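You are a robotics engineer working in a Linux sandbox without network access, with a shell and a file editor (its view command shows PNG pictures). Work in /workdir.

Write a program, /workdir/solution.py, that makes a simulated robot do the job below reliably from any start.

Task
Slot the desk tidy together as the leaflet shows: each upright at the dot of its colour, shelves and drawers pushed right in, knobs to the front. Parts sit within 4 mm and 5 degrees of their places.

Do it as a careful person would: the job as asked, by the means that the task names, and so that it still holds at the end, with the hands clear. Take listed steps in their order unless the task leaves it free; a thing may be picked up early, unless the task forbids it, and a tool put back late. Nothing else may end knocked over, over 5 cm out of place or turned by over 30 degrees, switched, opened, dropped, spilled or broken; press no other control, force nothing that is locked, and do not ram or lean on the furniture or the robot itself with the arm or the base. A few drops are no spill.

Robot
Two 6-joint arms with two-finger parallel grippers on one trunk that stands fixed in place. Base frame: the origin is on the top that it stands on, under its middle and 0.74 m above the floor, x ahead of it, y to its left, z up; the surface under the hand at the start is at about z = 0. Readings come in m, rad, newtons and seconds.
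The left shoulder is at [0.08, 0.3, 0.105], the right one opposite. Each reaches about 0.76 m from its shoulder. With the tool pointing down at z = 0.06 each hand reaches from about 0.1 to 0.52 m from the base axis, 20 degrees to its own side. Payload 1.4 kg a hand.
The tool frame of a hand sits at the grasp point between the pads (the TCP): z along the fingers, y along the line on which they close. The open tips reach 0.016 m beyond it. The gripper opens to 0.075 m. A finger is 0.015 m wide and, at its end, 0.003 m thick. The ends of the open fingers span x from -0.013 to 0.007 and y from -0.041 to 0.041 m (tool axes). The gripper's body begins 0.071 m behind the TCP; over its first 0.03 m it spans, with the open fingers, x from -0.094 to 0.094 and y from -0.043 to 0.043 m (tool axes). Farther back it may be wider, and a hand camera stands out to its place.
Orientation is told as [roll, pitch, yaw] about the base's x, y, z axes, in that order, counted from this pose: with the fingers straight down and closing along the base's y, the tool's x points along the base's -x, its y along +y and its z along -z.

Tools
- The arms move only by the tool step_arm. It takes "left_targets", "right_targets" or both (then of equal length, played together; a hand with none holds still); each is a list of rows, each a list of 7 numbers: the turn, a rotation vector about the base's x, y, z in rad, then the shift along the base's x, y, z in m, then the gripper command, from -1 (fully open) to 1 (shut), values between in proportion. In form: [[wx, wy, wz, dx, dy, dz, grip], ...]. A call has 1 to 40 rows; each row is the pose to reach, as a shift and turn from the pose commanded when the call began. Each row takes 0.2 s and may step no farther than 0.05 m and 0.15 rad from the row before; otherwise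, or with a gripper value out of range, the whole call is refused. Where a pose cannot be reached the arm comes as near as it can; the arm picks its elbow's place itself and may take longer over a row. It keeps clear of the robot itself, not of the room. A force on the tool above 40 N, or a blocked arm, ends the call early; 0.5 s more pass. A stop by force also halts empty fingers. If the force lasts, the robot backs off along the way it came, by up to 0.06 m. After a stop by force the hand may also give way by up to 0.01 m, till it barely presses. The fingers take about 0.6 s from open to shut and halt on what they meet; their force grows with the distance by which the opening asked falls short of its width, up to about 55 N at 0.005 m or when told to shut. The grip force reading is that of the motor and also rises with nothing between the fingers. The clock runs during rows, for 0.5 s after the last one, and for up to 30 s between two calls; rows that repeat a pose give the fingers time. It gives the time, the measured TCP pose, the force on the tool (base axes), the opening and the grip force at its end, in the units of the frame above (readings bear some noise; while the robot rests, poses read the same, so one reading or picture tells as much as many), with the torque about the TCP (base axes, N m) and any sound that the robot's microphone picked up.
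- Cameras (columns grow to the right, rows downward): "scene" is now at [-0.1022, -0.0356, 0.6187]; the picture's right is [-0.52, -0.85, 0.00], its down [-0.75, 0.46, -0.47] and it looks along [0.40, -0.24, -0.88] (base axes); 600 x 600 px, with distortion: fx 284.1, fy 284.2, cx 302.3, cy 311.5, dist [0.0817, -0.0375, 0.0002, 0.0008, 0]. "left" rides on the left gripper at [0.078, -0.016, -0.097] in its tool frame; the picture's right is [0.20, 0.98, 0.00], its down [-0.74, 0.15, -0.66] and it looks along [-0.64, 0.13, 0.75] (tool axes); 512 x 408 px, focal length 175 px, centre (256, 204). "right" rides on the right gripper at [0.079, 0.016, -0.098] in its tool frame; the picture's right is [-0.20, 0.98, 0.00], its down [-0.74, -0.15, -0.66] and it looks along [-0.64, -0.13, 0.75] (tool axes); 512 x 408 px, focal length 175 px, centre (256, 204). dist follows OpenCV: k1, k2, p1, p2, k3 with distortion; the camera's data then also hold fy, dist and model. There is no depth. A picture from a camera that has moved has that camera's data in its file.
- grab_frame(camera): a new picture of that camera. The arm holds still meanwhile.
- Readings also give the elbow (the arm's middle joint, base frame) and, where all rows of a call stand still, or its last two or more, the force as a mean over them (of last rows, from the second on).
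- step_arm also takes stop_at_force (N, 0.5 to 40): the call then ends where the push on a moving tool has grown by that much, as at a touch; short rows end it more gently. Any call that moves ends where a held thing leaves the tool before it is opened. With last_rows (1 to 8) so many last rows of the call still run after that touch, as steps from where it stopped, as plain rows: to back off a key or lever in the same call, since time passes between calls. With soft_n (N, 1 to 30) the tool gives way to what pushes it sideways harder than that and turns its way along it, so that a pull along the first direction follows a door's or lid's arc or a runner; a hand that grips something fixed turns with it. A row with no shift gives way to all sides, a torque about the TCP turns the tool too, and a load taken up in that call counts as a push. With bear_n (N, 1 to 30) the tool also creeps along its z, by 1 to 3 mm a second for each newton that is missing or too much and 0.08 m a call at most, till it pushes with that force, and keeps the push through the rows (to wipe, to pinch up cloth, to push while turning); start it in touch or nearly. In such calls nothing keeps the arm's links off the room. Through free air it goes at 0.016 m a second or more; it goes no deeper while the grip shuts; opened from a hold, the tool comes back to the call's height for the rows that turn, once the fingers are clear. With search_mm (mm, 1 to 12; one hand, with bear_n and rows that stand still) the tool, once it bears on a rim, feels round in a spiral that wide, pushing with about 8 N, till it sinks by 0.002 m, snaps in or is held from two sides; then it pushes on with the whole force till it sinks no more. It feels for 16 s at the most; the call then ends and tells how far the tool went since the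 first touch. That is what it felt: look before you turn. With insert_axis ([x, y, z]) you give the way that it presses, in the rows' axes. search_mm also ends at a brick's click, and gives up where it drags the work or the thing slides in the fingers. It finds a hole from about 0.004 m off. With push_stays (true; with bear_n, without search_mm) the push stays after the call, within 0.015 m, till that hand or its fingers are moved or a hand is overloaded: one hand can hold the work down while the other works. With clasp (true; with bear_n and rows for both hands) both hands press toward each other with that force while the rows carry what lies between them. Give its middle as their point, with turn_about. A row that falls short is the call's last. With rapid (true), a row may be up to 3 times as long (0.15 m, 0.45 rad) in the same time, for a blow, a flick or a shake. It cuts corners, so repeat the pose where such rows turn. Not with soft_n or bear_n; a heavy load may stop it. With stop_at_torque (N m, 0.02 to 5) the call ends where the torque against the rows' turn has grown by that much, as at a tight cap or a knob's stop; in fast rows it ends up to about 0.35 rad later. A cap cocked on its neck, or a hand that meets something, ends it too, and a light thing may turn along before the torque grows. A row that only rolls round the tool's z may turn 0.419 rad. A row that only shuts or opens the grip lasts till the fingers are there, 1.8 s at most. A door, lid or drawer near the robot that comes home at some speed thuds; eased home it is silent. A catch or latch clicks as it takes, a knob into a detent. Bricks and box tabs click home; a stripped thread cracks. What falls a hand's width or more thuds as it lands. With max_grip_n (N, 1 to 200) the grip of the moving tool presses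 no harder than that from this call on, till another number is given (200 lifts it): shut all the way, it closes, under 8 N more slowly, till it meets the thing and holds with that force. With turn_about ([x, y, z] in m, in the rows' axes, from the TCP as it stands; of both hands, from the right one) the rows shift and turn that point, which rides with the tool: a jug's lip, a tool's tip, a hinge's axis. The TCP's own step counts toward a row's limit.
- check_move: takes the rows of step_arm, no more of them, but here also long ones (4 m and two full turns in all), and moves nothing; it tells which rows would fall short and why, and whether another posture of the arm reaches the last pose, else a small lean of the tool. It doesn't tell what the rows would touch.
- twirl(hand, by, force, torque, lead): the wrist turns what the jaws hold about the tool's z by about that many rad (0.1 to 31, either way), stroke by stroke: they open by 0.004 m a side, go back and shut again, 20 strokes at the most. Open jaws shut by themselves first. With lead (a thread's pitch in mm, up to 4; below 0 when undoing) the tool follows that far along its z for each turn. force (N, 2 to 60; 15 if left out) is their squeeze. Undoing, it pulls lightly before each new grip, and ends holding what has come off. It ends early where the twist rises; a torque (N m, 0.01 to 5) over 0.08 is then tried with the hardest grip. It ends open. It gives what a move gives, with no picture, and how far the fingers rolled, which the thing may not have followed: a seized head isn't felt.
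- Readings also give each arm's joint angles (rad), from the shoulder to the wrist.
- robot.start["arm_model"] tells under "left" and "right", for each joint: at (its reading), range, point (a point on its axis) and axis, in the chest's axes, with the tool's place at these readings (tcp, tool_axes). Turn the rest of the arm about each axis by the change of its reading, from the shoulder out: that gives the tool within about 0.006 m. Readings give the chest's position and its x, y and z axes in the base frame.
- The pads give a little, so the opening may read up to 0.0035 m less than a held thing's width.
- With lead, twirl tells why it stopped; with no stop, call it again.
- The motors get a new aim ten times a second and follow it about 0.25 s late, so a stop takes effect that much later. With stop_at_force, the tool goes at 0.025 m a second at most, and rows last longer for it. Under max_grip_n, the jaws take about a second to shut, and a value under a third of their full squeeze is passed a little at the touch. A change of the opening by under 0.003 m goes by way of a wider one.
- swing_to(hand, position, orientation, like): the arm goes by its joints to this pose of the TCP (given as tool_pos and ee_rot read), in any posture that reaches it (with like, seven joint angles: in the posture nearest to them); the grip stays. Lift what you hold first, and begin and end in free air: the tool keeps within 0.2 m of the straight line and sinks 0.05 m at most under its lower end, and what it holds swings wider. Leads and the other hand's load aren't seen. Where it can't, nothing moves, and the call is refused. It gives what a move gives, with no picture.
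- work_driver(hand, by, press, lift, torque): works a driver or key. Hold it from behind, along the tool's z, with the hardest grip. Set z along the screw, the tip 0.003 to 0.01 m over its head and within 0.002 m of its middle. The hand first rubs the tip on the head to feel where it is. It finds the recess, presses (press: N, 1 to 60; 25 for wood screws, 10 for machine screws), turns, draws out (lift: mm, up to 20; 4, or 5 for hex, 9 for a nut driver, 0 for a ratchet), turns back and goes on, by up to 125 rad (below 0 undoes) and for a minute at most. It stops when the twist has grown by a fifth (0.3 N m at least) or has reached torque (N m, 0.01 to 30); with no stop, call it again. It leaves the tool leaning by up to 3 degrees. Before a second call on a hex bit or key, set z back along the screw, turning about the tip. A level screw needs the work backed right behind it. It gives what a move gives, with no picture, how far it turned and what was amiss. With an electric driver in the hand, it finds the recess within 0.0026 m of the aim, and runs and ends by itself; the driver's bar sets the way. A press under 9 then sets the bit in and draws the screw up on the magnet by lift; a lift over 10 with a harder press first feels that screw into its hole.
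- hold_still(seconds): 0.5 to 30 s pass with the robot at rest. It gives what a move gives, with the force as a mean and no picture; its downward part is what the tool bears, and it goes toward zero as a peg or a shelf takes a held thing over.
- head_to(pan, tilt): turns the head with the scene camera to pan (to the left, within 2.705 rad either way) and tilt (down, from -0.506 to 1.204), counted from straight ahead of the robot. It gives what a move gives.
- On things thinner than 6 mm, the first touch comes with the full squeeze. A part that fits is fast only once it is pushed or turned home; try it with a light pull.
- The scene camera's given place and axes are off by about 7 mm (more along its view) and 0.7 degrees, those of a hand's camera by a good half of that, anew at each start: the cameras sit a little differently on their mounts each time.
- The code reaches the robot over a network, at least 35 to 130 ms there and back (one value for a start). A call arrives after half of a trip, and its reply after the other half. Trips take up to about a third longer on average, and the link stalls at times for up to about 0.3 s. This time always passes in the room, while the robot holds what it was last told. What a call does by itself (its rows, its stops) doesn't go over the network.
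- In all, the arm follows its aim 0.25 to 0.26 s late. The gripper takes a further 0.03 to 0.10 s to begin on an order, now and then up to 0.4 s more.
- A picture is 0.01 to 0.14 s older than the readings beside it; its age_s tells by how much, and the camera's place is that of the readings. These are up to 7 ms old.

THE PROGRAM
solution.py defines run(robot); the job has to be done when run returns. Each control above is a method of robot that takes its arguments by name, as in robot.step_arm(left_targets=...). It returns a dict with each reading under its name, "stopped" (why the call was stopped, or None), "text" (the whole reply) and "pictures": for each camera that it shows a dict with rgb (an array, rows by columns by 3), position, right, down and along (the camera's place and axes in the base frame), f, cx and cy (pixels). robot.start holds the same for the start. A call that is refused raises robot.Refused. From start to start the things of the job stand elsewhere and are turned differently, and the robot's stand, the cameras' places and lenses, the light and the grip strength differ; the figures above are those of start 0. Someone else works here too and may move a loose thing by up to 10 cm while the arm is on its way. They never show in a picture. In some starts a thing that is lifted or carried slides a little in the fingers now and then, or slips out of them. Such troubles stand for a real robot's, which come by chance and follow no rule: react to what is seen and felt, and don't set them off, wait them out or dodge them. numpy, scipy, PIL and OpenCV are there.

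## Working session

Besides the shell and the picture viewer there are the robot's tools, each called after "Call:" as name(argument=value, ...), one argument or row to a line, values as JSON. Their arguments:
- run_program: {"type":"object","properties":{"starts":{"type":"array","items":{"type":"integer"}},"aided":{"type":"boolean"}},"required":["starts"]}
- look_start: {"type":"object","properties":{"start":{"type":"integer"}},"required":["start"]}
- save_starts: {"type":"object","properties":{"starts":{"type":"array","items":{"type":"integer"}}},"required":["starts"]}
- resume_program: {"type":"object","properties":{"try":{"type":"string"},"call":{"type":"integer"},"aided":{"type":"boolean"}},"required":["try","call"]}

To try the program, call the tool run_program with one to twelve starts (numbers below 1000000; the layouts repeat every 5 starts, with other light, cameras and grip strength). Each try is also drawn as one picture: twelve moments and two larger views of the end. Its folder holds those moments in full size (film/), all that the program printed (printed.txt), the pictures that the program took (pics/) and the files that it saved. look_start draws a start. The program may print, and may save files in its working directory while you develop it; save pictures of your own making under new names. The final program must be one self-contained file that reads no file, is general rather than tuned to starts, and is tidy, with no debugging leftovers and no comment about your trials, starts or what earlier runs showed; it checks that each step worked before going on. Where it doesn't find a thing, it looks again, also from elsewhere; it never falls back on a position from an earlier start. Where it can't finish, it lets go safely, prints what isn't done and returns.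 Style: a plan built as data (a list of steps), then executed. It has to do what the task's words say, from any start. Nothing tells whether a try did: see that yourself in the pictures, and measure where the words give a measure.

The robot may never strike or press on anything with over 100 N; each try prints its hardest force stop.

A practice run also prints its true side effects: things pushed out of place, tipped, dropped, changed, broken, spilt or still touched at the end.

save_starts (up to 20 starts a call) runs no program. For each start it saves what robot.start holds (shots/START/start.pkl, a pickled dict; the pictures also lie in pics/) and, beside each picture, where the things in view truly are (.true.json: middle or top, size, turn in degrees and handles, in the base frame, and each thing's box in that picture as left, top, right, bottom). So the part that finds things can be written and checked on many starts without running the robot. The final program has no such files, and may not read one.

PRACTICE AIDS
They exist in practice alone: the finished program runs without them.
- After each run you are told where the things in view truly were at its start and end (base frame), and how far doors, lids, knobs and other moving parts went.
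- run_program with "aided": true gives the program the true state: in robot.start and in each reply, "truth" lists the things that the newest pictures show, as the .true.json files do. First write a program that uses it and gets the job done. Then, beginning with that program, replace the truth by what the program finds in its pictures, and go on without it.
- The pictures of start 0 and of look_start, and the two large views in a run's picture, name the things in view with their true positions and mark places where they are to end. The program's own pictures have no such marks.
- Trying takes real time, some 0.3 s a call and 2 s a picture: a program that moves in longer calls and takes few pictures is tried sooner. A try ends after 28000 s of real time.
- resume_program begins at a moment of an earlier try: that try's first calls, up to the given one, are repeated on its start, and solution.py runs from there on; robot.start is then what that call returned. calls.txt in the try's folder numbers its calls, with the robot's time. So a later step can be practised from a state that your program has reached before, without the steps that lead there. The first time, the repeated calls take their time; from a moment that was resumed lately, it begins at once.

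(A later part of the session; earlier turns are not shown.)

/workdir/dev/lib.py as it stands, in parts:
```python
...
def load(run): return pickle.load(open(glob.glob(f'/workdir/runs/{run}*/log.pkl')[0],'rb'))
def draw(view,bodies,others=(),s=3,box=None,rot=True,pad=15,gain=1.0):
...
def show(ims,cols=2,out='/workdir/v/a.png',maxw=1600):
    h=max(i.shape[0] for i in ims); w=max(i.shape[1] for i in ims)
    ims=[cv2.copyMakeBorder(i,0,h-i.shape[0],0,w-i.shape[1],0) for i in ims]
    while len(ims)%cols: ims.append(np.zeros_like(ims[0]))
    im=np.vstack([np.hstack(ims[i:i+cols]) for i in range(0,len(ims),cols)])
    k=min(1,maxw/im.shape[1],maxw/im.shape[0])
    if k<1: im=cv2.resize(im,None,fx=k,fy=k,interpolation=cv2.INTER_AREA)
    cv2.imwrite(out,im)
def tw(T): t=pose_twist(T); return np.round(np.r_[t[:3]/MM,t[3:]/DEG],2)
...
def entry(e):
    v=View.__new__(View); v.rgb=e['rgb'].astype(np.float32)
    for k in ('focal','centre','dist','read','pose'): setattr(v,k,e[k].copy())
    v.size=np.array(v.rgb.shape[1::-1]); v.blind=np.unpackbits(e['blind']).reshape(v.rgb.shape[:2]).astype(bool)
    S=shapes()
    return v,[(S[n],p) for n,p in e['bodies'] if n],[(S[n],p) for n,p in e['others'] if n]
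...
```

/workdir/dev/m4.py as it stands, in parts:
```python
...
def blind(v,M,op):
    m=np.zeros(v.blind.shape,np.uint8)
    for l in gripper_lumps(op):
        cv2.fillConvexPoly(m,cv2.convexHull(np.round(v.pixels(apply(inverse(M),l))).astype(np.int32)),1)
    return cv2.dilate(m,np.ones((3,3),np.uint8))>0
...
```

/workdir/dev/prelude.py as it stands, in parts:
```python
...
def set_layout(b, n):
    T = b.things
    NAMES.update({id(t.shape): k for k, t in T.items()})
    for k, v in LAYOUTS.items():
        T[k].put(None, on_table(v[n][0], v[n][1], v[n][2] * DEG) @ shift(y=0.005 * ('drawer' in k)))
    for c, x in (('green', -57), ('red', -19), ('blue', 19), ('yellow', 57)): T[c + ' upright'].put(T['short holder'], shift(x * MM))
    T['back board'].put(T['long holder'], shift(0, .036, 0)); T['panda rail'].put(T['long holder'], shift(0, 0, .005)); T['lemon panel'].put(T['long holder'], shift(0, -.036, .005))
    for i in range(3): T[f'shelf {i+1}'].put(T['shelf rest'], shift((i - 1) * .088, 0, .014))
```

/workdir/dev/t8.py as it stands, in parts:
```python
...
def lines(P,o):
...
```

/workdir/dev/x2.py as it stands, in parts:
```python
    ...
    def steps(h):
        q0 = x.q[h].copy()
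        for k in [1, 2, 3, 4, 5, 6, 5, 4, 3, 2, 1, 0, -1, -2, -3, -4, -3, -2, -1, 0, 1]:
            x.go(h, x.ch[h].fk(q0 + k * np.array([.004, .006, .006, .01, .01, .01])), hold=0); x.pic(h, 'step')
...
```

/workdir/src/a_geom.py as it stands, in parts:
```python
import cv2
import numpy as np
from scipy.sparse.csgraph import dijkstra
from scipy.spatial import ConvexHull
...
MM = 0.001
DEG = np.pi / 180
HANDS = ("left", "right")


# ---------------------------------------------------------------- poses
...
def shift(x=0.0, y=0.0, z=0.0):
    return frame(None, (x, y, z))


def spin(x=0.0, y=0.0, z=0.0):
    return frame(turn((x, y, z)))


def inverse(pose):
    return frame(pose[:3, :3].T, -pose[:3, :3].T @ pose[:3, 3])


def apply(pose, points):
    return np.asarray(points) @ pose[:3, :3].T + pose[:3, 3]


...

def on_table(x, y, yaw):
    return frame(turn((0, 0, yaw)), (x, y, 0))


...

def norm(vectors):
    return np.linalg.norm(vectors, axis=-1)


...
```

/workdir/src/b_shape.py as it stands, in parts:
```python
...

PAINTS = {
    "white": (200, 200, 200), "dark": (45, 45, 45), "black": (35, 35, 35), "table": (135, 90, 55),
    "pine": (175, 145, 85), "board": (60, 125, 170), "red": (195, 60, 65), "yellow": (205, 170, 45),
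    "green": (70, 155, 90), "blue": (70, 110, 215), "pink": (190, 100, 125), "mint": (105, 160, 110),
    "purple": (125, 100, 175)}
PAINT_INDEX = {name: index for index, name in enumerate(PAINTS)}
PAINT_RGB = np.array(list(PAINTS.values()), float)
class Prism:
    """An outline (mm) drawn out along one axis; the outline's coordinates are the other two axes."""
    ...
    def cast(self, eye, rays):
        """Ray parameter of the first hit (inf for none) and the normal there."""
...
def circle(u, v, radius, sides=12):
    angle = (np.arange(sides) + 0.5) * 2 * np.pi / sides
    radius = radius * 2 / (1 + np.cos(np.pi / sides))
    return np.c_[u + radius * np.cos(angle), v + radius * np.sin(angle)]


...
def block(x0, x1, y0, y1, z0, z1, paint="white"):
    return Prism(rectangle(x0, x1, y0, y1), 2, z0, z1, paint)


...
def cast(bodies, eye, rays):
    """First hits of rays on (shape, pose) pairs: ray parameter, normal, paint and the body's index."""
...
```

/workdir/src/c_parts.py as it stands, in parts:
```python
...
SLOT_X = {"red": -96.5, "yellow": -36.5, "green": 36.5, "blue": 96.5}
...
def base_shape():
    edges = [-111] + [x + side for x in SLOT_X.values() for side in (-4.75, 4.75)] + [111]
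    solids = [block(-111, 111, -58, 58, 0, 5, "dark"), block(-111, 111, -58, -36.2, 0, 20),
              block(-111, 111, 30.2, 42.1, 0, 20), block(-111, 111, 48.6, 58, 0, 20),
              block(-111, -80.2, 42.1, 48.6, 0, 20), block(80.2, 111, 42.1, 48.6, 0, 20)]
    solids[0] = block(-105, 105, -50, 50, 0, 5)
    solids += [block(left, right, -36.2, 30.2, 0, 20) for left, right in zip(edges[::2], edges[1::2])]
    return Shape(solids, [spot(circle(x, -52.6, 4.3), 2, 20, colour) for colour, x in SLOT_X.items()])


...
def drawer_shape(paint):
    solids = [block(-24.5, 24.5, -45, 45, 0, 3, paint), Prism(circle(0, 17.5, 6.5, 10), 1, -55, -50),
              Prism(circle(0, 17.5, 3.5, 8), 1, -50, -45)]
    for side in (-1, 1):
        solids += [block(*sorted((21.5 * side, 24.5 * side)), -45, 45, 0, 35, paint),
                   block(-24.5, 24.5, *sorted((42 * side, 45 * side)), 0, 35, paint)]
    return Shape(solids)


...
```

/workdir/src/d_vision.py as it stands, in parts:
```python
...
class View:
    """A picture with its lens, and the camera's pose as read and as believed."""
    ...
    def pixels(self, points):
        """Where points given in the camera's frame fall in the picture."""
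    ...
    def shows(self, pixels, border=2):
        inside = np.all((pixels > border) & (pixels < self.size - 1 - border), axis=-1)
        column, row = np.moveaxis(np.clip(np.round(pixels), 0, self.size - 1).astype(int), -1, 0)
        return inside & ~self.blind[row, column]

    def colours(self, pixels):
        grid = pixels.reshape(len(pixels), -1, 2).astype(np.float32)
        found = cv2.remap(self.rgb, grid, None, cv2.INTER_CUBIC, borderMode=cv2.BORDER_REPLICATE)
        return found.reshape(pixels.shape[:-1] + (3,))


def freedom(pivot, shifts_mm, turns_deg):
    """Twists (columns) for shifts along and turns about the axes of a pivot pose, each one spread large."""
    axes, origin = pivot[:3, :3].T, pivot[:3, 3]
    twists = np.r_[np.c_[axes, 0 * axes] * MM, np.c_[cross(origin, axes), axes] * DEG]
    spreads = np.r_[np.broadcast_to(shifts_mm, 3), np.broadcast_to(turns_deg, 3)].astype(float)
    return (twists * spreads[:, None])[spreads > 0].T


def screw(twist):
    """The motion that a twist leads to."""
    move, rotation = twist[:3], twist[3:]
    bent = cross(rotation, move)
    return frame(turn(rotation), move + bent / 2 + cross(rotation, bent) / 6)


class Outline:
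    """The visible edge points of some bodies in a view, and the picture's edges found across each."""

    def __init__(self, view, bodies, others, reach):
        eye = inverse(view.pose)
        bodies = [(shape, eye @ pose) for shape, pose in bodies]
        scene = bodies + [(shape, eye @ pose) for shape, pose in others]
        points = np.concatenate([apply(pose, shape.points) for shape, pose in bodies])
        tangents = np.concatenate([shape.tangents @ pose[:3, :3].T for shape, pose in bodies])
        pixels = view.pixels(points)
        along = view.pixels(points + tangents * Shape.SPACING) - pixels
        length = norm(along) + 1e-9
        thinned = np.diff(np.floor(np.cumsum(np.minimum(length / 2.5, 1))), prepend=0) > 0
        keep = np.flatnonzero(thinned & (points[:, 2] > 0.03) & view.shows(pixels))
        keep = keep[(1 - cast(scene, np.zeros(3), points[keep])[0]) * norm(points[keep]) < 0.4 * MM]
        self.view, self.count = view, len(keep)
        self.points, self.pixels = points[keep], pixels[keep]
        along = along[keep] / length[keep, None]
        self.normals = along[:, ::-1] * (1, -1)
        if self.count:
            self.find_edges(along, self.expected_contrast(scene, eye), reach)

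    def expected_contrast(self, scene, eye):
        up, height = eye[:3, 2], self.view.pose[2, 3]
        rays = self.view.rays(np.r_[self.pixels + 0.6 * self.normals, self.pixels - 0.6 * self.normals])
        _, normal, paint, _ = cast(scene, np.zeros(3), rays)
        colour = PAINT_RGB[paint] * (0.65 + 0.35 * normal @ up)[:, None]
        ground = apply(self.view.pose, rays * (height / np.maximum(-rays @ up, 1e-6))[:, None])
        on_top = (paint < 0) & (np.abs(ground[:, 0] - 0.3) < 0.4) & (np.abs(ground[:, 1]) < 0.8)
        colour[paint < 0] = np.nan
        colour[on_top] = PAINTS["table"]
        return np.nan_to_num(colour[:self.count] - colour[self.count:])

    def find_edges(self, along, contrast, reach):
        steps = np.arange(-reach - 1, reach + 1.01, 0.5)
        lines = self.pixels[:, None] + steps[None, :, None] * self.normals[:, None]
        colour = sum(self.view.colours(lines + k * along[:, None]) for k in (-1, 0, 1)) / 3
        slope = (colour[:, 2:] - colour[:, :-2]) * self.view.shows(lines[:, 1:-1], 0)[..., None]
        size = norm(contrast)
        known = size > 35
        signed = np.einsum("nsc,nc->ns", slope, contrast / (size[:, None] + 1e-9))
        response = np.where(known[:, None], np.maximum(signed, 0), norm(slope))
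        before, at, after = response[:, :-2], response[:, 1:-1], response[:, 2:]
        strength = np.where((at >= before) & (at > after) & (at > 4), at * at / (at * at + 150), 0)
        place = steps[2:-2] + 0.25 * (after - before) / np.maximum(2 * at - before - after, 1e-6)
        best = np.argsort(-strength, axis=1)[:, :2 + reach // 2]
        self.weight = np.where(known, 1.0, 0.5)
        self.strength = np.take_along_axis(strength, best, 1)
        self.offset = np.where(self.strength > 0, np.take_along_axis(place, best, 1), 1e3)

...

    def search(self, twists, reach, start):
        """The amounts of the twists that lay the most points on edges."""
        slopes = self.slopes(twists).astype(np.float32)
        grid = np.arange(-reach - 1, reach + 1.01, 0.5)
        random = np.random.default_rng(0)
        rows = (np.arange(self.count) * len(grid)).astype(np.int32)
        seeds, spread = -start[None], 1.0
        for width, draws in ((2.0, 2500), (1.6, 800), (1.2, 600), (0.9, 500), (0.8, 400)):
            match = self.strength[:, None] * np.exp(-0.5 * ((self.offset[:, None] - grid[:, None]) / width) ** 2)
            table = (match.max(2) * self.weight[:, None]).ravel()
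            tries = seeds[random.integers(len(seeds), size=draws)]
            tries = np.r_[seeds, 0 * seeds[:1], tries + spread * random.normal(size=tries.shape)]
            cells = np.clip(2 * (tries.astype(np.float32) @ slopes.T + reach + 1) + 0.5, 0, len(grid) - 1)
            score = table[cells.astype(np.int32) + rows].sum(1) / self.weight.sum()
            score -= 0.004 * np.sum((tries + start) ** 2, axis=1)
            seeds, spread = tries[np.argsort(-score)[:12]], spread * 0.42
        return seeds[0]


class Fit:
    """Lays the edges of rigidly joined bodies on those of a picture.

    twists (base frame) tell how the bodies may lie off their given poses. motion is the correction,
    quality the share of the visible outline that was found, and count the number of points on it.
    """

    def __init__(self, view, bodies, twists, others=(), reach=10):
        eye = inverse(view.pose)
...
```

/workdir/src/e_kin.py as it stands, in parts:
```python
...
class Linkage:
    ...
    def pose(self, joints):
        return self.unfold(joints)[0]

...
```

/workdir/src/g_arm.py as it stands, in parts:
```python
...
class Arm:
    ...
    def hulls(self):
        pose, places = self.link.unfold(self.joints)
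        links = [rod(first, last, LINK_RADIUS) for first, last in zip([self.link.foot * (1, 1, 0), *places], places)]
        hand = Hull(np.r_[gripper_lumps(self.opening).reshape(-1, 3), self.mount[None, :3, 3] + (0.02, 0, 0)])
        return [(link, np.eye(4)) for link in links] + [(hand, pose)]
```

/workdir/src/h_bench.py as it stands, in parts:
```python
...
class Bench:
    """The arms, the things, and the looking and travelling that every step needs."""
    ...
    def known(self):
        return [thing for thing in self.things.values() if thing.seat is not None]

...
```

View /workdir/v/a.png

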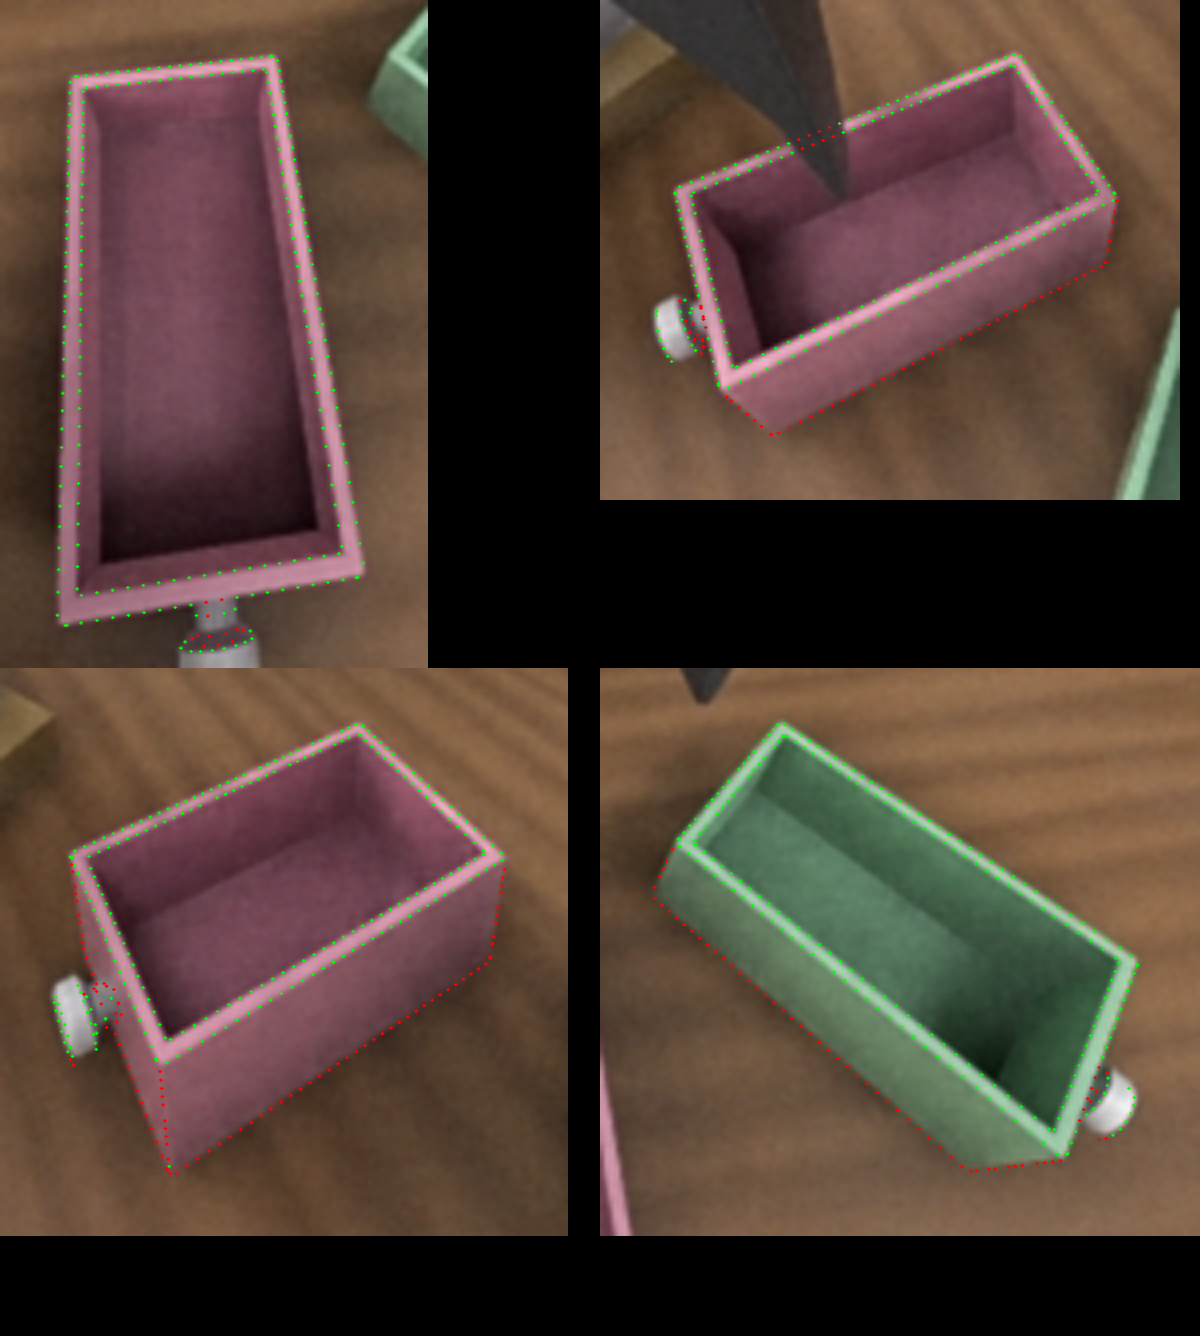

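```bash
cd /workdir; python3 - <<'E'
import re
p='/workdir/src/c_parts.py'; s=open(p).read()
s=s.replace('''    solids = [block(-111, 111, -58, 58, 0, 5, "dark"), block(-111, 111, -58, -36.2, 0, 20),
              block(-111, 111, 30.2, 42.1, 0, 20), block(-111, 111, 48.6, 58, 0, 20),
              block(-111, -80.2, 42.1, 48.6, 0, 20), block(80.2, 111, 42.1, 48.6, 0, 20)]
    solids[0] = block(-105, 105, -50, 50, 0, 5)
''','''    solids = [block(-105, 105, -50, 50, 0, 5), block(-111, 111, -58, -36.2, 0, 20),
              block(-111, 111, 30.2, 42.1, 0, 20), block(-111, 111, 48.6, 58, 0, 20),
              block(-111, -80.2, 42.1, 48.6, 0, 20), block(80.2, 111, 42.1, 48.6, 0, 20)]
''')
s=s.replace('''    solids = [block(-24.5, 24.5, -45, 45, 0, 3, paint), Prism(circle(0, 17.5, 6.5, 10), 1, -55, -50),
              Prism(circle(0, 17.5, 3.5, 8), 1, -50, -45)]''','''    solids = [block(-24.5, 24.5, -44, 44, 0, 3, paint), Prism(circle(0, 18, 6.5, 10), 1, -56, -51),
              Prism(circle(0, 18, 3.5, 8), 1, -51, -44)]''')
s=s.replace('''-45, 45, 0, 35, paint),
                   block(-24.5, 24.5, *sorted((42 * side, 45 * side)), 0, 35, paint)]''','''-44, 44, 0, 35, paint),
                   block(-24.5, 24.5, *sorted((41 * side, 44 * side)), 0, 35, paint)]''')
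open(p,'w').write(s)
E
sed -i 's/shift(y=0.005 \* (/shift(y=0.006 * (/' dev/prelude.py
cat > dev/m13.py <<'E'
exec(open('/workdir/dev/lib.py').read())
from collections import defaultdict
S=defaultdict(list); names=list(PAINTS)
def stats(v,bodies,others,tag):
    tint=np.log(v.rgb+8); wood=(tint[...,0]>tint[...,1]+.15)&(tint[...,1]>tint[...,2]+.15)&~v.blind
    med=np.median(tint[wood],axis=0); tint=tint-med+np.log(np.array(PAINTS['table'])+8)
    px=np.stack(np.meshgrid(np.arange(0,v.size[0]),np.arange(0,v.size[1])),-1).reshape(-1,2)
    rays=v.rays(px)@v.pose[:3,:3].T
    _,n,paint,own=cast(bodies+others,v.pose[:3,3],rays)
    paint=np.where(own<len(bodies),paint,-1).reshape(v.size[::-1]); up=n[:,2].reshape(paint.shape)>.5
    for k in range(len(names)):
        for u in (0,1):
            m=cv2.erode(((paint==k)&(up==u)&~v.blind).astype(np.uint8),np.ones((3,3) if names[k] not in('red','green','blue','yellow') else (2,2),np.uint8))>0
            if m.sum()>3: S[names[k],u,tag].append(tint[m][::max(1,m.sum()//300)])
    S['table',1,tag].append(tint[wood][::wood.sum()//300])
    return np.exp(med)-8
for n in (0,2,3,4,6,7,8,9,11,12,13,14,16,17,18,19):
    class R: start=pickle.load(open(f'/workdir/shots/{n}/start.pkl','rb'))
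    b=Bench(R); set_layout(b,n%5); v=View(R.start['pictures']['scene'])
    hid=np.zeros(v.blind.shape,np.uint8)
    for a in b.arms.values():
        for h,p in a.hulls(): cv2.fillConvexPoly(hid,cv2.convexHull(v.pixels(apply(inverse(v.pose)@p,h.corners)).round().astype(np.int32)),1)
    v.blind=cv2.dilate(hid,np.ones((9,9),np.uint8))>0
    bodies=[t.body for t in b.known() if t.name!='leaflet']
    f=Fit(v,bodies,freedom(v.pose,(7,7,10),.7),reach=10); v.pose=inverse(f.motion)@v.pose
    print(n,round(f.quality,2),stats(v,bodies,[],'scene').round(),tw(inverse(v.read)@v.pose))
for run in ('012','013_start2','013_start3'):
    for e in [e for e in load(run) if e['tag']=='sight' and e['quality']>.4][::3]:
        v,b,o=entry(e); m=stats(v,[(s,e['motion']@p) for s,p in b],o,'hand'); print(m.round(),end=' ')
print()
for k in sorted(S):
    t=np.concatenate(S[k]); l=t.mean(1); a=t[:,0]-t[:,1]; c=t[:,2]-t[:,1]
    print(k,len(t),'rgb',(np.exp(np.median(t,0))-8).round(),'l',np.percentile(l,[5,50,95]),'r-g',np.percentile(a,[10,50,90]),'b-g',np.percentile(c,[10,50,90]))
E
python3 dev/m13.py
```

```text
0 0.77 [135.  95.  62.] [-1.92  5.68 10.7   0.2  -0.37  0.24]
2 0.69 [132.  94.  61.] [ 6.07  2.41 11.97  0.74  0.65 -0.21]
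3 0.74 [137.  99.  68.] [ 1.09  1.53  4.61 -0.05  0.3  -0.29]
4 0.67 [123. 101.  75.] [ 4.42 -6.69 -1.14  0.17 -0.34  0.61]
6 0.67 [119.  83.  53.] [ 0.7  -7.85  3.75 -0.91  0.35  0.37]
7 0.72 [131.  96.  68.] [ -3.67  -0.77 -14.41   0.46   0.79   0.05]
8 0.7 [108.  79.  55.] [  6.49  -7.69 -12.46  -0.43  -0.41   0.26]
9 0.7 [128.  93.  67.] [ 5.44 -0.95 -6.11  0.18  0.44  0.57]
11 0.71 [137. 102.  70.] [-0.82 -5.92 -5.44  0.06  0.29 -0.19]
12 0.68 [127.  93.  64.] [-1.24 -0.4   1.45  0.53  0.26  0.62]
13 0.73 [149. 114.  80.] [-4.    2.4   5.29  0.29  0.48  0.1 ]
14 0.71 [105.  80.  55.] [ 4.95 -6.55  5.57 -0.31 -0.48 -0.59]
16 0.71 [121.  90.  64.] [-3.86 -2.23  0.79 -0.66  0.14 -0.27]
17 0.72 [134.  98.  64.] [ 1.59  8.83  4.3   0.57 -0.22 -0.5 ]
18 0.71 [142. 101.  68.] [-10.34   3.98   3.12  -0.61  -0.19   0.04]
19 0.68 [143. 107.  70.] [ 6.02 -2.17 -6.71 -0.05  0.3   0.29]
[122.  89.  61.] [118.  86.  60.] [117.  86.  59.] [123.  90.  63.] [117.  89.  63.] [132. 101.  72.] [125.  96.  69.] [128.  98.  70.] [120.  91.  65.] [101.  72.  46.] [102.  72.  45.] [100.  70.  43.] [116.  85.  58.] [112.  82.  56.] [99. 73. 49.] [121.  93.  67.] [125.  96.  70.] [125.  95.  67.] [118.  91.  69.] [121.  94.  71.] [131. 103.  79.] [110.  81.  56.] [116.  85.  59.] [100.  77.  52.] [103.  78.  52.] 
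('blue', 0, 'hand') 35 rgb [94. 80. 82.] l [4.46 4.54 4.77] r-g [0.14 0.15 0.18] b-g [-0.05  0.01  0.03]
('blue', 0, 'scene') 186 rgb [50. 54. 72.] l [4.03 4.19 4.47] r-g [-0.15 -0.07  0.02] b-g [0.1  0.23 0.32]
('blue', 1, 'hand') 1160 rgb [ 69.  90. 138.] l [4.48 4.63 4.82] r-g [-0.32 -0.26 -0.06] b-g [0.22 0.39 0.45]
('blue', 1, 'scene') 338 rgb [ 74.  96. 135.] l [4.54 4.67 4.89] r-g [-0.3  -0.21 -0.06] b-g [0.18 0.33 0.38]
('board', 0, 'hand') 3069 rgb [ 87. 121. 134.] l [4.47 4.78 4.94] r-g [-0.37 -0.3  -0.06] b-g [-0.02  0.09  0.14]
('board', 0, 'scene') 4520 rgb [59. 84. 92.] l [4.1  4.44 4.64] r-g [-0.37 -0.33 -0.24] b-g [0.04 0.09 0.11]
('board', 1, 'hand') 2343 rgb [ 97. 120. 132.] l [4.35 4.76 4.96] r-g [-0.38 -0.35  0.4 ] b-g [-0.48  0.09  0.11]
('green', 0, 'hand') 658 rgb [54. 74. 43.] l [4.04 4.15 4.37] r-g [-0.38 -0.25 -0.12] b-g [-0.53 -0.47 -0.35]
('green', 0, 'scene') 97 rgb [ 89. 103.  70.] l [4.3  4.56 4.85] r-g [-0.26 -0.13 -0.  ] b-g [-0.48 -0.37 -0.26]
('green', 1, 'hand') 1334 rgb [ 85. 137.  78.] l [4.51 4.66 4.9 ] r-g [-0.56 -0.48 -0.2 ] b-g [-0.59 -0.53 -0.38]
('green', 1, 'scene') 353 rgb [ 88. 133.  78.] l [4.58 4.66 4.87] r-g [-0.5  -0.38 -0.16] b-g [-0.56 -0.49 -0.35]
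('mint', 0, 'scene') 1699 rgb [75. 85. 55.] l [4.11 4.36 4.53] r-g [-0.28 -0.1  -0.05] b-g [-0.44 -0.39 -0.36]
('mint', 1, 'scene') 307 rgb [ 83. 104.  69.] l [4.37 4.53 4.64] r-g [-0.23 -0.21 -0.19] b-g [-0.39 -0.37 -0.36]
('pine', 0, 'hand') 1815 rgb [110.  75.  41.] l [4.28 4.36 4.45] r-g [0.32 0.35 0.37] b-g [-0.58 -0.53 -0.47]
('pine', 0, 'scene') 3369 rgb [112.  79.  43.] l [4.17 4.4  4.57] r-g [0.29 0.32 0.34] b-g [-0.56 -0.53 -0.49]
('pine', 1, 'hand') 3671 rgb [124.  96.  60.] l [3.82 4.59 5.14] r-g [0.19 0.25 0.29] b-g [-0.47 -0.41 -0.31]
('pine', 1, 'scene') 5623 rgb [147. 111.  67.] l [4.26 4.71 4.97] r-g [0.23 0.26 0.29] b-g [-0.5  -0.45 -0.4 ]
('pink', 0, 'scene') 6118 rgb [103.  55.  55.] l [4.05 4.33 4.58] r-g [0.5  0.57 0.63] b-g [-0.08  0.    0.04]
('pink', 1, 'scene') 4771 rgb [105.  57.  58.] l [4.09 4.36 4.56] r-g [0.51 0.54 0.57] b-g [-0.01  0.01  0.03]
('purple', 0, 'scene') 3552 rgb [79. 59. 77.] l [4.15 4.37 4.58] r-g [0.24 0.26 0.29] b-g [0.14 0.26 0.32]
('purple', 1, 'scene') 2499 rgb [74. 56. 76.] l [4.16 4.33 4.51] r-g [0.22 0.24 0.26] b-g [0.24 0.26 0.29]
('red', 0, 'hand') 226 rgb [109.  48.  41.] l [4.16 4.22 4.68] r-g [0.35 0.73 0.81] b-g [-0.16 -0.12 -0.08]
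('red', 0, 'scene') 155 rgb [100.  51.  42.] l [3.92 4.21 4.49] r-g [0.39 0.58 0.76] b-g [-0.18 -0.15 -0.13]
('red', 1, 'hand') 604 rgb [197.  72.  63.] l [4.57 4.65 4.94] r-g [0.59 0.93 1.03] b-g [-0.16 -0.13 -0.1 ]
('red', 1, 'scene') 337 rgb [181.  70.  60.] l [4.5  4.62 4.8 ] r-g [0.56 0.86 0.98] b-g [-0.16 -0.13 -0.11]
('table', 1, 'hand') 7531 rgb [134.  90.  55.] l [4.11 4.56 4.82] r-g [0.32 0.38 0.41] b-g [-0.51 -0.44 -0.37]
('table', 1, 'scene') 4816 rgb [135.  90.  55.] l [4.26 4.57 4.74] r-g [0.35 0.38 0.4 ] b-g [-0.48 -0.44 -0.4 ]
('white', 0, 'hand') 9458 rgb [93. 82. 69.] l [4.11 4.49 5.1 ] r-g [0.08 0.12 0.19] b-g [-0.22 -0.15 -0.09]
('white', 0, 'scene') 5203 rgb [124. 109.  95.] l [4.19 4.76 5.09] r-g [0.1  0.12 0.15] b-g [-0.17 -0.14 -0.12]
('white', 1, 'hand') 8024 rgb [216. 194. 170.] l [5.04 5.3  5.46] r-g [0.08 0.1  0.12] b-g [-0.16 -0.12 -0.08]
('white', 1, 'scene') 5003 rgb [203. 184. 164.] l [5.11 5.25 5.36] r-g [0.08 0.09 0.1 ] b-g [-0.12 -0.11 -0.1 ]
('yellow', 0, 'hand') 232 rgb [110.  81.  38.] l [4.04 4.36 5.18] r-g [0.21 0.28 0.32] b-g [-0.84 -0.63 -0.36]
('yellow', 0, 'scene') 1473 rgb [180. 143.  69.] l [4.33 4.86 4.99] r-g [0.2  0.22 0.25] b-g [-0.82 -0.66 -0.49]
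('yellow', 1, 'hand') 993 rgb [218. 164.  67.] l [4.77 4.95 5.1 ] r-g [0.23 0.27 0.3 ] b-g [-1.27 -0.82 -0.56]
('yellow', 1, 'scene') 320 rgb [198. 153.  56.] l [4.76 4.88 5.03] r-g [0.21 0.26 0.27] b-g [-1.12 -0.91 -0.54]
```

```bash
cd /workdir; cp -r src dev/src_old; python3 - <<'E'
p='/workdir/src/a_geom.py'; s=open(p).read()
s=s.replace('''import cv2
import numpy as np
''','''from dataclasses import dataclass
from functools import cache, cached_property, partial
from itertools import permutations, product

import cv2
import numpy as np
''')
s=s.replace('''HANDS = ("left", "right")
''','''HANDS = ("left", "right")
X, Y, Z = np.eye(3)
''')
s=s.replace('''def on_table(x, y, yaw):''','''def at(x=0.0, y=0.0, z=0.0):
    """A shift given in mm."""
    return shift(x * MM, y * MM, z * MM)


def on_table(x, y, yaw):''')
s=s.replace('''def norm(vectors):''','''def grid(*axes):
    """All combinations of the values of some axes, one to a row."""
    return np.stack(np.meshgrid(*axes, indexing="ij"), axis=-1).reshape(-1, len(axes))


def norm(vectors):''')
open(p,'w').write(s)

p='/workdir/src/b_shape.py'; s=open(p).read()
a=s.index('PAINTS = {'); b=s.index('PAINT_INDEX')
s=s[:a]+'''PAINTS = {
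    "white": (200, 200, 198), "table": (132, 97, 67), "pine": (170, 142, 98), "board": (83, 130, 160),
    "red": (192, 80, 77), "yellow": (205, 172, 77), "green": (82, 146, 94), "blue": (70, 100, 166),
    "pink": (185, 114, 128), "mint": (116, 160, 120), "purple": (130, 110, 162)}
'''+s[b:]
open(p,'w').write(s)

p='/workdir/src/d_vision.py'; s=open(p).read()
s=s.replace('''        return found.reshape(pixels.shape[:-1] + (3,))

''','''        return found.reshape(pixels.shape[:-1] + (3,))

    def covered(self, lumps, rim):
        """The pixels that convex lumps (sets of points in the base frame) cover, widened by a rim."""
        mask = np.zeros(self.blind.shape, np.uint8)
        for lump in lumps:
            local = apply(inverse(self.pose), lump)
            if local[:, 2].max() > 0.01:
                pixels = np.clip(self.pixels(local[local[:, 2] > 0.01]), -3000, 3000)
                cv2.fillConvexPoly(mask, cv2.convexHull(pixels.round().astype(np.int32)), 1)
        return cv2.dilate(mask, np.ones((2 * rim + 1,) * 2, np.uint8)) > 0

    @cached_property
    def likeness(self):
        """How much each pixel looks like each paint, with the light judged by the table's wood."""
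        tint = np.log(self.rgb + 8)
        wood = (np.diff(tint, axis=2) < -0.15).all(2) & ~self.blind
        if wood.sum() > 2000:
            tint += np.log(np.add(PAINTS["table"], 8)) - np.median(tint[wood], axis=0)
        likeness = []
        for name, rgb in PAINTS.items():
            miss = tint - np.log(np.add(rgb, 8), dtype=np.float32)
            light = miss.mean(2)
            hue = np.sum((miss - light[..., None]) ** 2, axis=2) / (0.12 if name in SLOT_X else 0.08) ** 2
            likeness.append(np.exp(-0.5 * (hue + ((light - np.clip(light, -0.9, 0.4)) / 0.15) ** 2)))
        return np.stack(likeness, axis=-1)

    def likeness_at(self, points, hidden):
        """The likeness to each paint at points of the base frame, and which of these can be seen."""
        local = apply(inverse(self.pose), points)
        pixels = self.pixels(local)
        column, row = np.clip(np.round(pixels), 0, self.size - 1).astype(int).T
        seen = (local[:, 2] > 0.03) & self.shows(pixels) & ~hidden[row, column]
        return self.likeness[row, column] * seen[:, None], seen


def sketch(bodies, eye, size=44):
    """The points that an eye sees on some bodies, their paints, and points on the table all round them."""
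    corners = np.concatenate([apply(pose, shape.hull.corners) for shape, pose in bodies])
    shadow = eye + (corners - eye) * eye[2] / np.maximum(eye[2] - corners[:, 2:], 0.2 * eye[2])
    ground = grid(*np.linspace(shadow.min(0) - 0.02, shadow.max(0) + 0.02, size).T[:2], [0.0])
    reach, _, paint, _ = cast(bodies, eye, ground - eye)
    hit = paint >= 0
    near, wide = (cv2.dilate(hit.reshape(size, size).astype(np.uint8), np.ones((k, k))).ravel() > 0 for k in (3, 7))
    return eye + (ground - eye)[hit] * reach[hit, None], paint[hit], ground[wide & ~near]


def resemblance(view, bodies, hidden):
    """How well the colours on and round some bodies agree with a picture, and the share of them that it shows."""
    points, paints, ring = sketch(bodies, view.pose[:3, 3])
    inside, seen = view.likeness_at(points, hidden)
    around, free = view.likeness_at(ring, hidden)
    own = inside[np.arange(len(points)), paints].sum() / max(seen.sum(), 1)
    spill = around[:, np.setdiff1d(paints, PAINT_INDEX["pine"])].max(1, initial=0).sum() / max(free.sum(), 1)
    return own * (1 - spill), seen.mean()


def likely_places(view, bodies, hidden, count):
    """The poses on the table at which the colours of rigidly joined bodies show best."""
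    cell, pad = 6 * MM, 55
    xs, ys = np.arange(-pad, 125 + pad) * cell, np.arange(-155 - pad, 155 + pad) * cell
    points, paints, ring = sketch(bodies, np.array([0, -0.25, 0.7]))
    random = np.random.default_rng(0)
    some, ring = random.permutation(len(points))[:110], random.permutation(ring)[:60]
    points, paints = points[some], paints[some]
    levels = np.round(points[:, 2] / 0.012).astype(int)
    planes = {level: view.likeness_at(grid(xs, ys, [0.012 * level]), hidden)[0].reshape(len(xs), len(ys), -1)
              for level in {0, *levels}}
    table, own = PAINT_INDEX["table"], np.setdiff1d(paints, PAINT_INDEX["pine"])
    layers = {(level, paint): (planes[level][..., paint] - planes[level][..., table]) / len(points)
              for level, paint in set(zip(levels, paints))}
    outside = 0.5 * (planes[0][..., table] - planes[0][..., own].max(2, initial=0)) / len(ring)
    maps = [layers[key] for key in zip(levels, paints)] + [outside] * len(ring)
    yaws = np.arange(36) * 10 * DEG
    score = np.zeros((len(yaws), len(xs) - 2 * pad, len(ys) - 2 * pad), np.float32)
    for total, yaw in zip(score, yaws):
        cells = np.clip(np.round(apply(spin(z=yaw), np.r_[points, ring])[:, :2] / cell).astype(int), -pad, pad) + pad
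        total -= 0.02 * np.sin(yaw)
        for layer, (i, j) in zip(maps, cells):
            total += layer[i:i + total.shape[0], j:j + total.shape[1]]
    places = []
    for _ in range(count):
        k, i, j = np.unravel_index(score.argmax(), score.shape)
        places.append(on_table(xs[i + pad], ys[j + pad], yaws[k]))
        score[np.arange(k - 2, k + 3) % len(yaws), max(i - 4, 0):i + 5, max(j - 4, 0):j + 5] = -np.inf
    return places

''')
s=s.replace('''(0.65 + 0.35 * normal @ up)''','''(0.58 + 0.42 * np.maximum(normal @ up, -0.3))''')
s=s.replace('''        slope = (colour[:, 2:] - colour[:, :-2]) * self.view.shows(lines[:, 1:-1], 0)[..., None]
''','''        slope = (colour[:, 2:] - colour[:, :-2]) * self.view.shows(lines[:, 1:-1], 0)[..., None]
        gain = 170 / (colour[:, 2:-2].mean(2) + 35)
''')
s=s.replace('''        before, at, after = response[:, :-2], response[:, 1:-1], response[:, 2:]
        strength = np.where((at >= before) & (at > after) & (at > 4), at * at / (at * at + 150), 0)
        place = steps[2:-2] + 0.25 * (after - before) / np.maximum(2 * at - before - after, 1e-6)
''','''        before, peak, after = response[:, :-2], response[:, 1:-1], response[:, 2:]
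        strength = np.where((peak >= before) & (peak > after) & (peak > 3.5), 1 - 150 / ((gain * peak) ** 2 + 150), 0)
        place = steps[2:-2] + 0.25 * (after - before) / np.maximum(2 * peak - before - after, 1e-6)
''')
s=s.replace('''        self.weight = np.where(known, 1.0, 0.5)
''','''        self.weight = np.clip(size / 80, 0.25, 1)
''')
s=s.replace('''grid = pixels.reshape(len(pixels), -1, 2).astype(np.float32)
        found = cv2.remap(self.rgb, grid,''','''mesh = pixels.reshape(len(pixels), -1, 2).astype(np.float32)
        found = cv2.remap(self.rgb, mesh,''')
a=s.index('    def search(self'); b=s.index('class Fit')
s=s[:a]+s[a:b].replace('grid','steps')+s[b:]
open(p,'w').write(s)
E
cat > dev/m14.py <<'E'
exec(open('/workdir/dev/lib.py').read())
rng=np.random.default_rng(0)
for run in ('012','013_start2','013_start3'):
    for e in [e for e in load(run) if e['tag']=='sight'][::2]:
        v,b,o=entry(e); p=b[0][1]; t=time.time()
        f=Fit(v,b,freedom(p,(4,4,2),(.7,.7,1.5)),o,14); dt=time.time()-t
        w=[Fit(v,[(s,shift(.04*np.cos(a),.04*np.sin(a))@q) for s,q in b],freedom(p,(4,4,2),(.7,.7,1.5)),o,14).quality for a in (0.3,2,4)]
        print(e['bodies'][0][0],round(e['quality'],2),round(f.quality,2),np.round(w,2),tw(inverse(e['motion']@p)@f.motion@p),np.round(resemblance(v,[(s,f.motion@q) for s,q in b],v.blind),2),round(dt,2))
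E
python3 dev/m14.py
```

```text
short holder 0.57 0.57 [0.21 0.38 0.14] [-0.04 -0.34  0.38 -0.22 -0.   -0.01] [0.65 0.98] 0.27
short holder 0.47 0.47 [0.18 0.4  0.11] [-0.27 -0.62  0.34 -0.4   0.06  0.07] [0.39 0.93] 0.24
short holder 0.56 0.56 [0.19 0.39 0.12] [-0.14 -0.41  0.25 -0.32  0.01 -0.01] [0.48 1.  ] 0.19
short holder 0.52 0.52 [0.23 0.42 0.16] [ 0.1  -0.27  0.4  -0.12 -0.05 -0.01] [0.62 0.93] 0.25
short holder 0.51 0.5 [0.19 0.34 0.12] [ 0.03 -0.18  0.29 -0.04 -0.02  0.  ] [0.49 1.  ] 0.18
back board 0.78 0.78 [0.25 0.13 0.12] [ 0.02  0.03  0.17  0.04 -0.   -0.01] [0.55 0.94] 0.07
back board 0.77 0.79 [0.17 0.19 0.15] [-0.01  0.03  0.12  0.03  0.02 -0.  ] [0.5  0.83] 0.06
panda rail 0.88 0.9 [0.27 0.24 0.16] [-0.23  0.09  0.31  0.06  0.01 -0.  ] [0.6  0.89] 0.05
back board 0.59 0.59 [0.14 0.12 0.15] [0.4  0.04 0.33 0.05 0.42 0.02] [0.61 0.76] 0.07
back board 0.5 0.5 [0.19 0.05 0.07] [-2.09  0.16  0.82  0.06 -0.5   0.11] [0.61 0.66] 0.05
back board 0.5 0.5 [0.12 0.21 0.14] [-0.03  0.    0.07  0.04  0.25  0.  ] [0.57 0.72] 0.09
back board 0.41 0.48 [0.11 0.24 0.09] [ 0.6  -0.02  4.24  0.15 -2.11  0.  ] [0.27 0.48] 0.09
back board 0.51 0.57 [0.08 0.14 0.07] [ 0.37 -0.02  2.03 -0.01 -1.89  0.  ] [0.34 0.64] 0.07
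base 0.91 0.93 [0.24 0.4  0.14] [ 0.   -0.01 -0.   -0.    0.   -0.  ] [0.84 0.9 ] 0.11
base 0.91 0.93 [0.24 0.39 0.11] [ 0.   -0.01 -0.   -0.01  0.   -0.  ] [0.84 0.82] 0.1
back board 0.69 0.7 [0.2  0.11 0.1 ] [-0.14  0.01  0.11  0.01  0.06 -0.01] [0.51 0.84] 0.06
back board 0.74 0.78 [0.16 0.17 0.22] [-0.08 -0.08 -0.07 -0.06  0.04  0.02] [0.52 0.69] 0.06
base 0.92 0.93 [0.27 0.16 0.2 ] [ 0.09 -0.08 -0.25 -0.24 -0.15  0.05] [0.61 0.86] 0.06
base 0.93 0.93 [0.31 0.09 0.11] [ 0.1  -0.1  -0.25 -0.24 -0.13  0.01] [0.57 0.86] 0.05
base 0.92 0.93 [0.29 0.05 0.08] [-0.01 -0.01 -0.04 -0.09 -0.03  0.01] [0.61 0.85] 0.06
base 0.92 0.93 [0.3  0.12 0.07] [ 0.02 -0.03 -0.09 -0.11 -0.06  0.01] [0.61 0.85] 0.05
base 0.9 0.91 [0.28 0.18 0.11] [-0.02  0.01  0.01 -0.04 -0.04  0.01] [0.59 0.86] 0.05
short holder 0.39 0.15 [0.15 0.1  0.16] [29.28  0.26 -2.05 -0.31 -2.78 -0.07] [0.18 0.97] 0.23
base 0.96 0.97 [0.17 0.29 0.15] [ 0.   -0.01  0.   -0.01  0.    0.  ] [0.85 0.9 ] 0.1
base 0.96 0.96 [0.22 0.29 0.11] [ 0.   -0.01  0.   -0.01  0.   -0.  ] [0.82 0.81] 0.09
back board 0.8 0.78 [0.26 0.16 0.14] [-0.01  0.03  0.06  0.04  0.15  0.01] [0.55 0.84] 0.06
back board 0.86 0.86 [0.17 0.2  0.2 ] [-0.03  0.02  0.04  0.02  0.02  0.01] [0.59 0.66] 0.05
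base 0.95 0.95 [0.55 0.14 0.17] [ 0.12 -0.06 -0.2  -0.17 -0.09  0.01] [0.68 0.93] 0.06
base 0.95 0.95 [0.57 0.11 0.13] [ 0.05 -0.06 -0.14 -0.2  -0.08 -0.  ] [0.65 0.94] 0.06
base 0.95 0.96 [0.63 0.1  0.05] [ 0.1  -0.09 -0.22 -0.31 -0.07 -0.02] [0.61 0.9 ] 0.05
base 0.96 0.96 [0.58 0.15 0.17] [ 0.02 -0.02 -0.06 -0.09 -0.04  0.  ] [0.58 0.94] 0.06
base 0.96 0.96 [0.57 0.13 0.11] [ 0.07 -0.06 -0.14 -0.16 -0.04 -0.  ] [0.64 0.91] 0.06
short holder 0.48 0.49 [0.21 0.31 0.18] [ 0.49 -0.18  0.18 -0.03 -0.21 -0.06] [0.55 0.98] 0.25
base 0.88 0.54 [0.23 0.44 0.25] [ 7.45 -0.2   0.17  0.35  0.12  0.31] [0.4  0.96] 0.09
base 0.43 0.47 [0.19 0.31 0.29] [ 0.61 -2.01  1.02 -1.91 -0.11  0.72] [0.59 0.92] 0.09
base 0.89 0.9 [0.25 0.37 0.27] [ 0.01 -0.01  0.   -0.01  0.   -0.02] [0.56 0.94] 0.1
base 0.83 0.84 [0.23 0.33 0.3 ] [ 0.03 -0.11  0.05 -0.03 -0.03  0.02] [0.52 0.94] 0.09
base 0.74 0.75 [0.24 0.31 0.27] [ 0.22 -0.53  0.32 -0.6  -0.01 -0.06] [0.46 0.94] 0.09
```

```bash
cd /workdir; cat > dev/m15.py <<'E'
exec(open('/workdir/dev/lib.py').read())
ims=[]
for run in ('012','013_start2','013_start3'):
    for e in [e for e in load(run) if e['tag']=='sight'][::2]:
        if e['quality']>.58: continue
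        v,b,o=entry(e)
        ims.append(draw(v,[(s,e['motion']@q) for s,q in b],o,s=2,box=[60,0,452,330],gain=1.3))
print(len(ims)); show([ims[i] for i in (0,1,3,5,7,9,10,11)][:6]+ims[-3:],3,maxw=2100)
E
python3 dev/m15.py
```

```text
12
```

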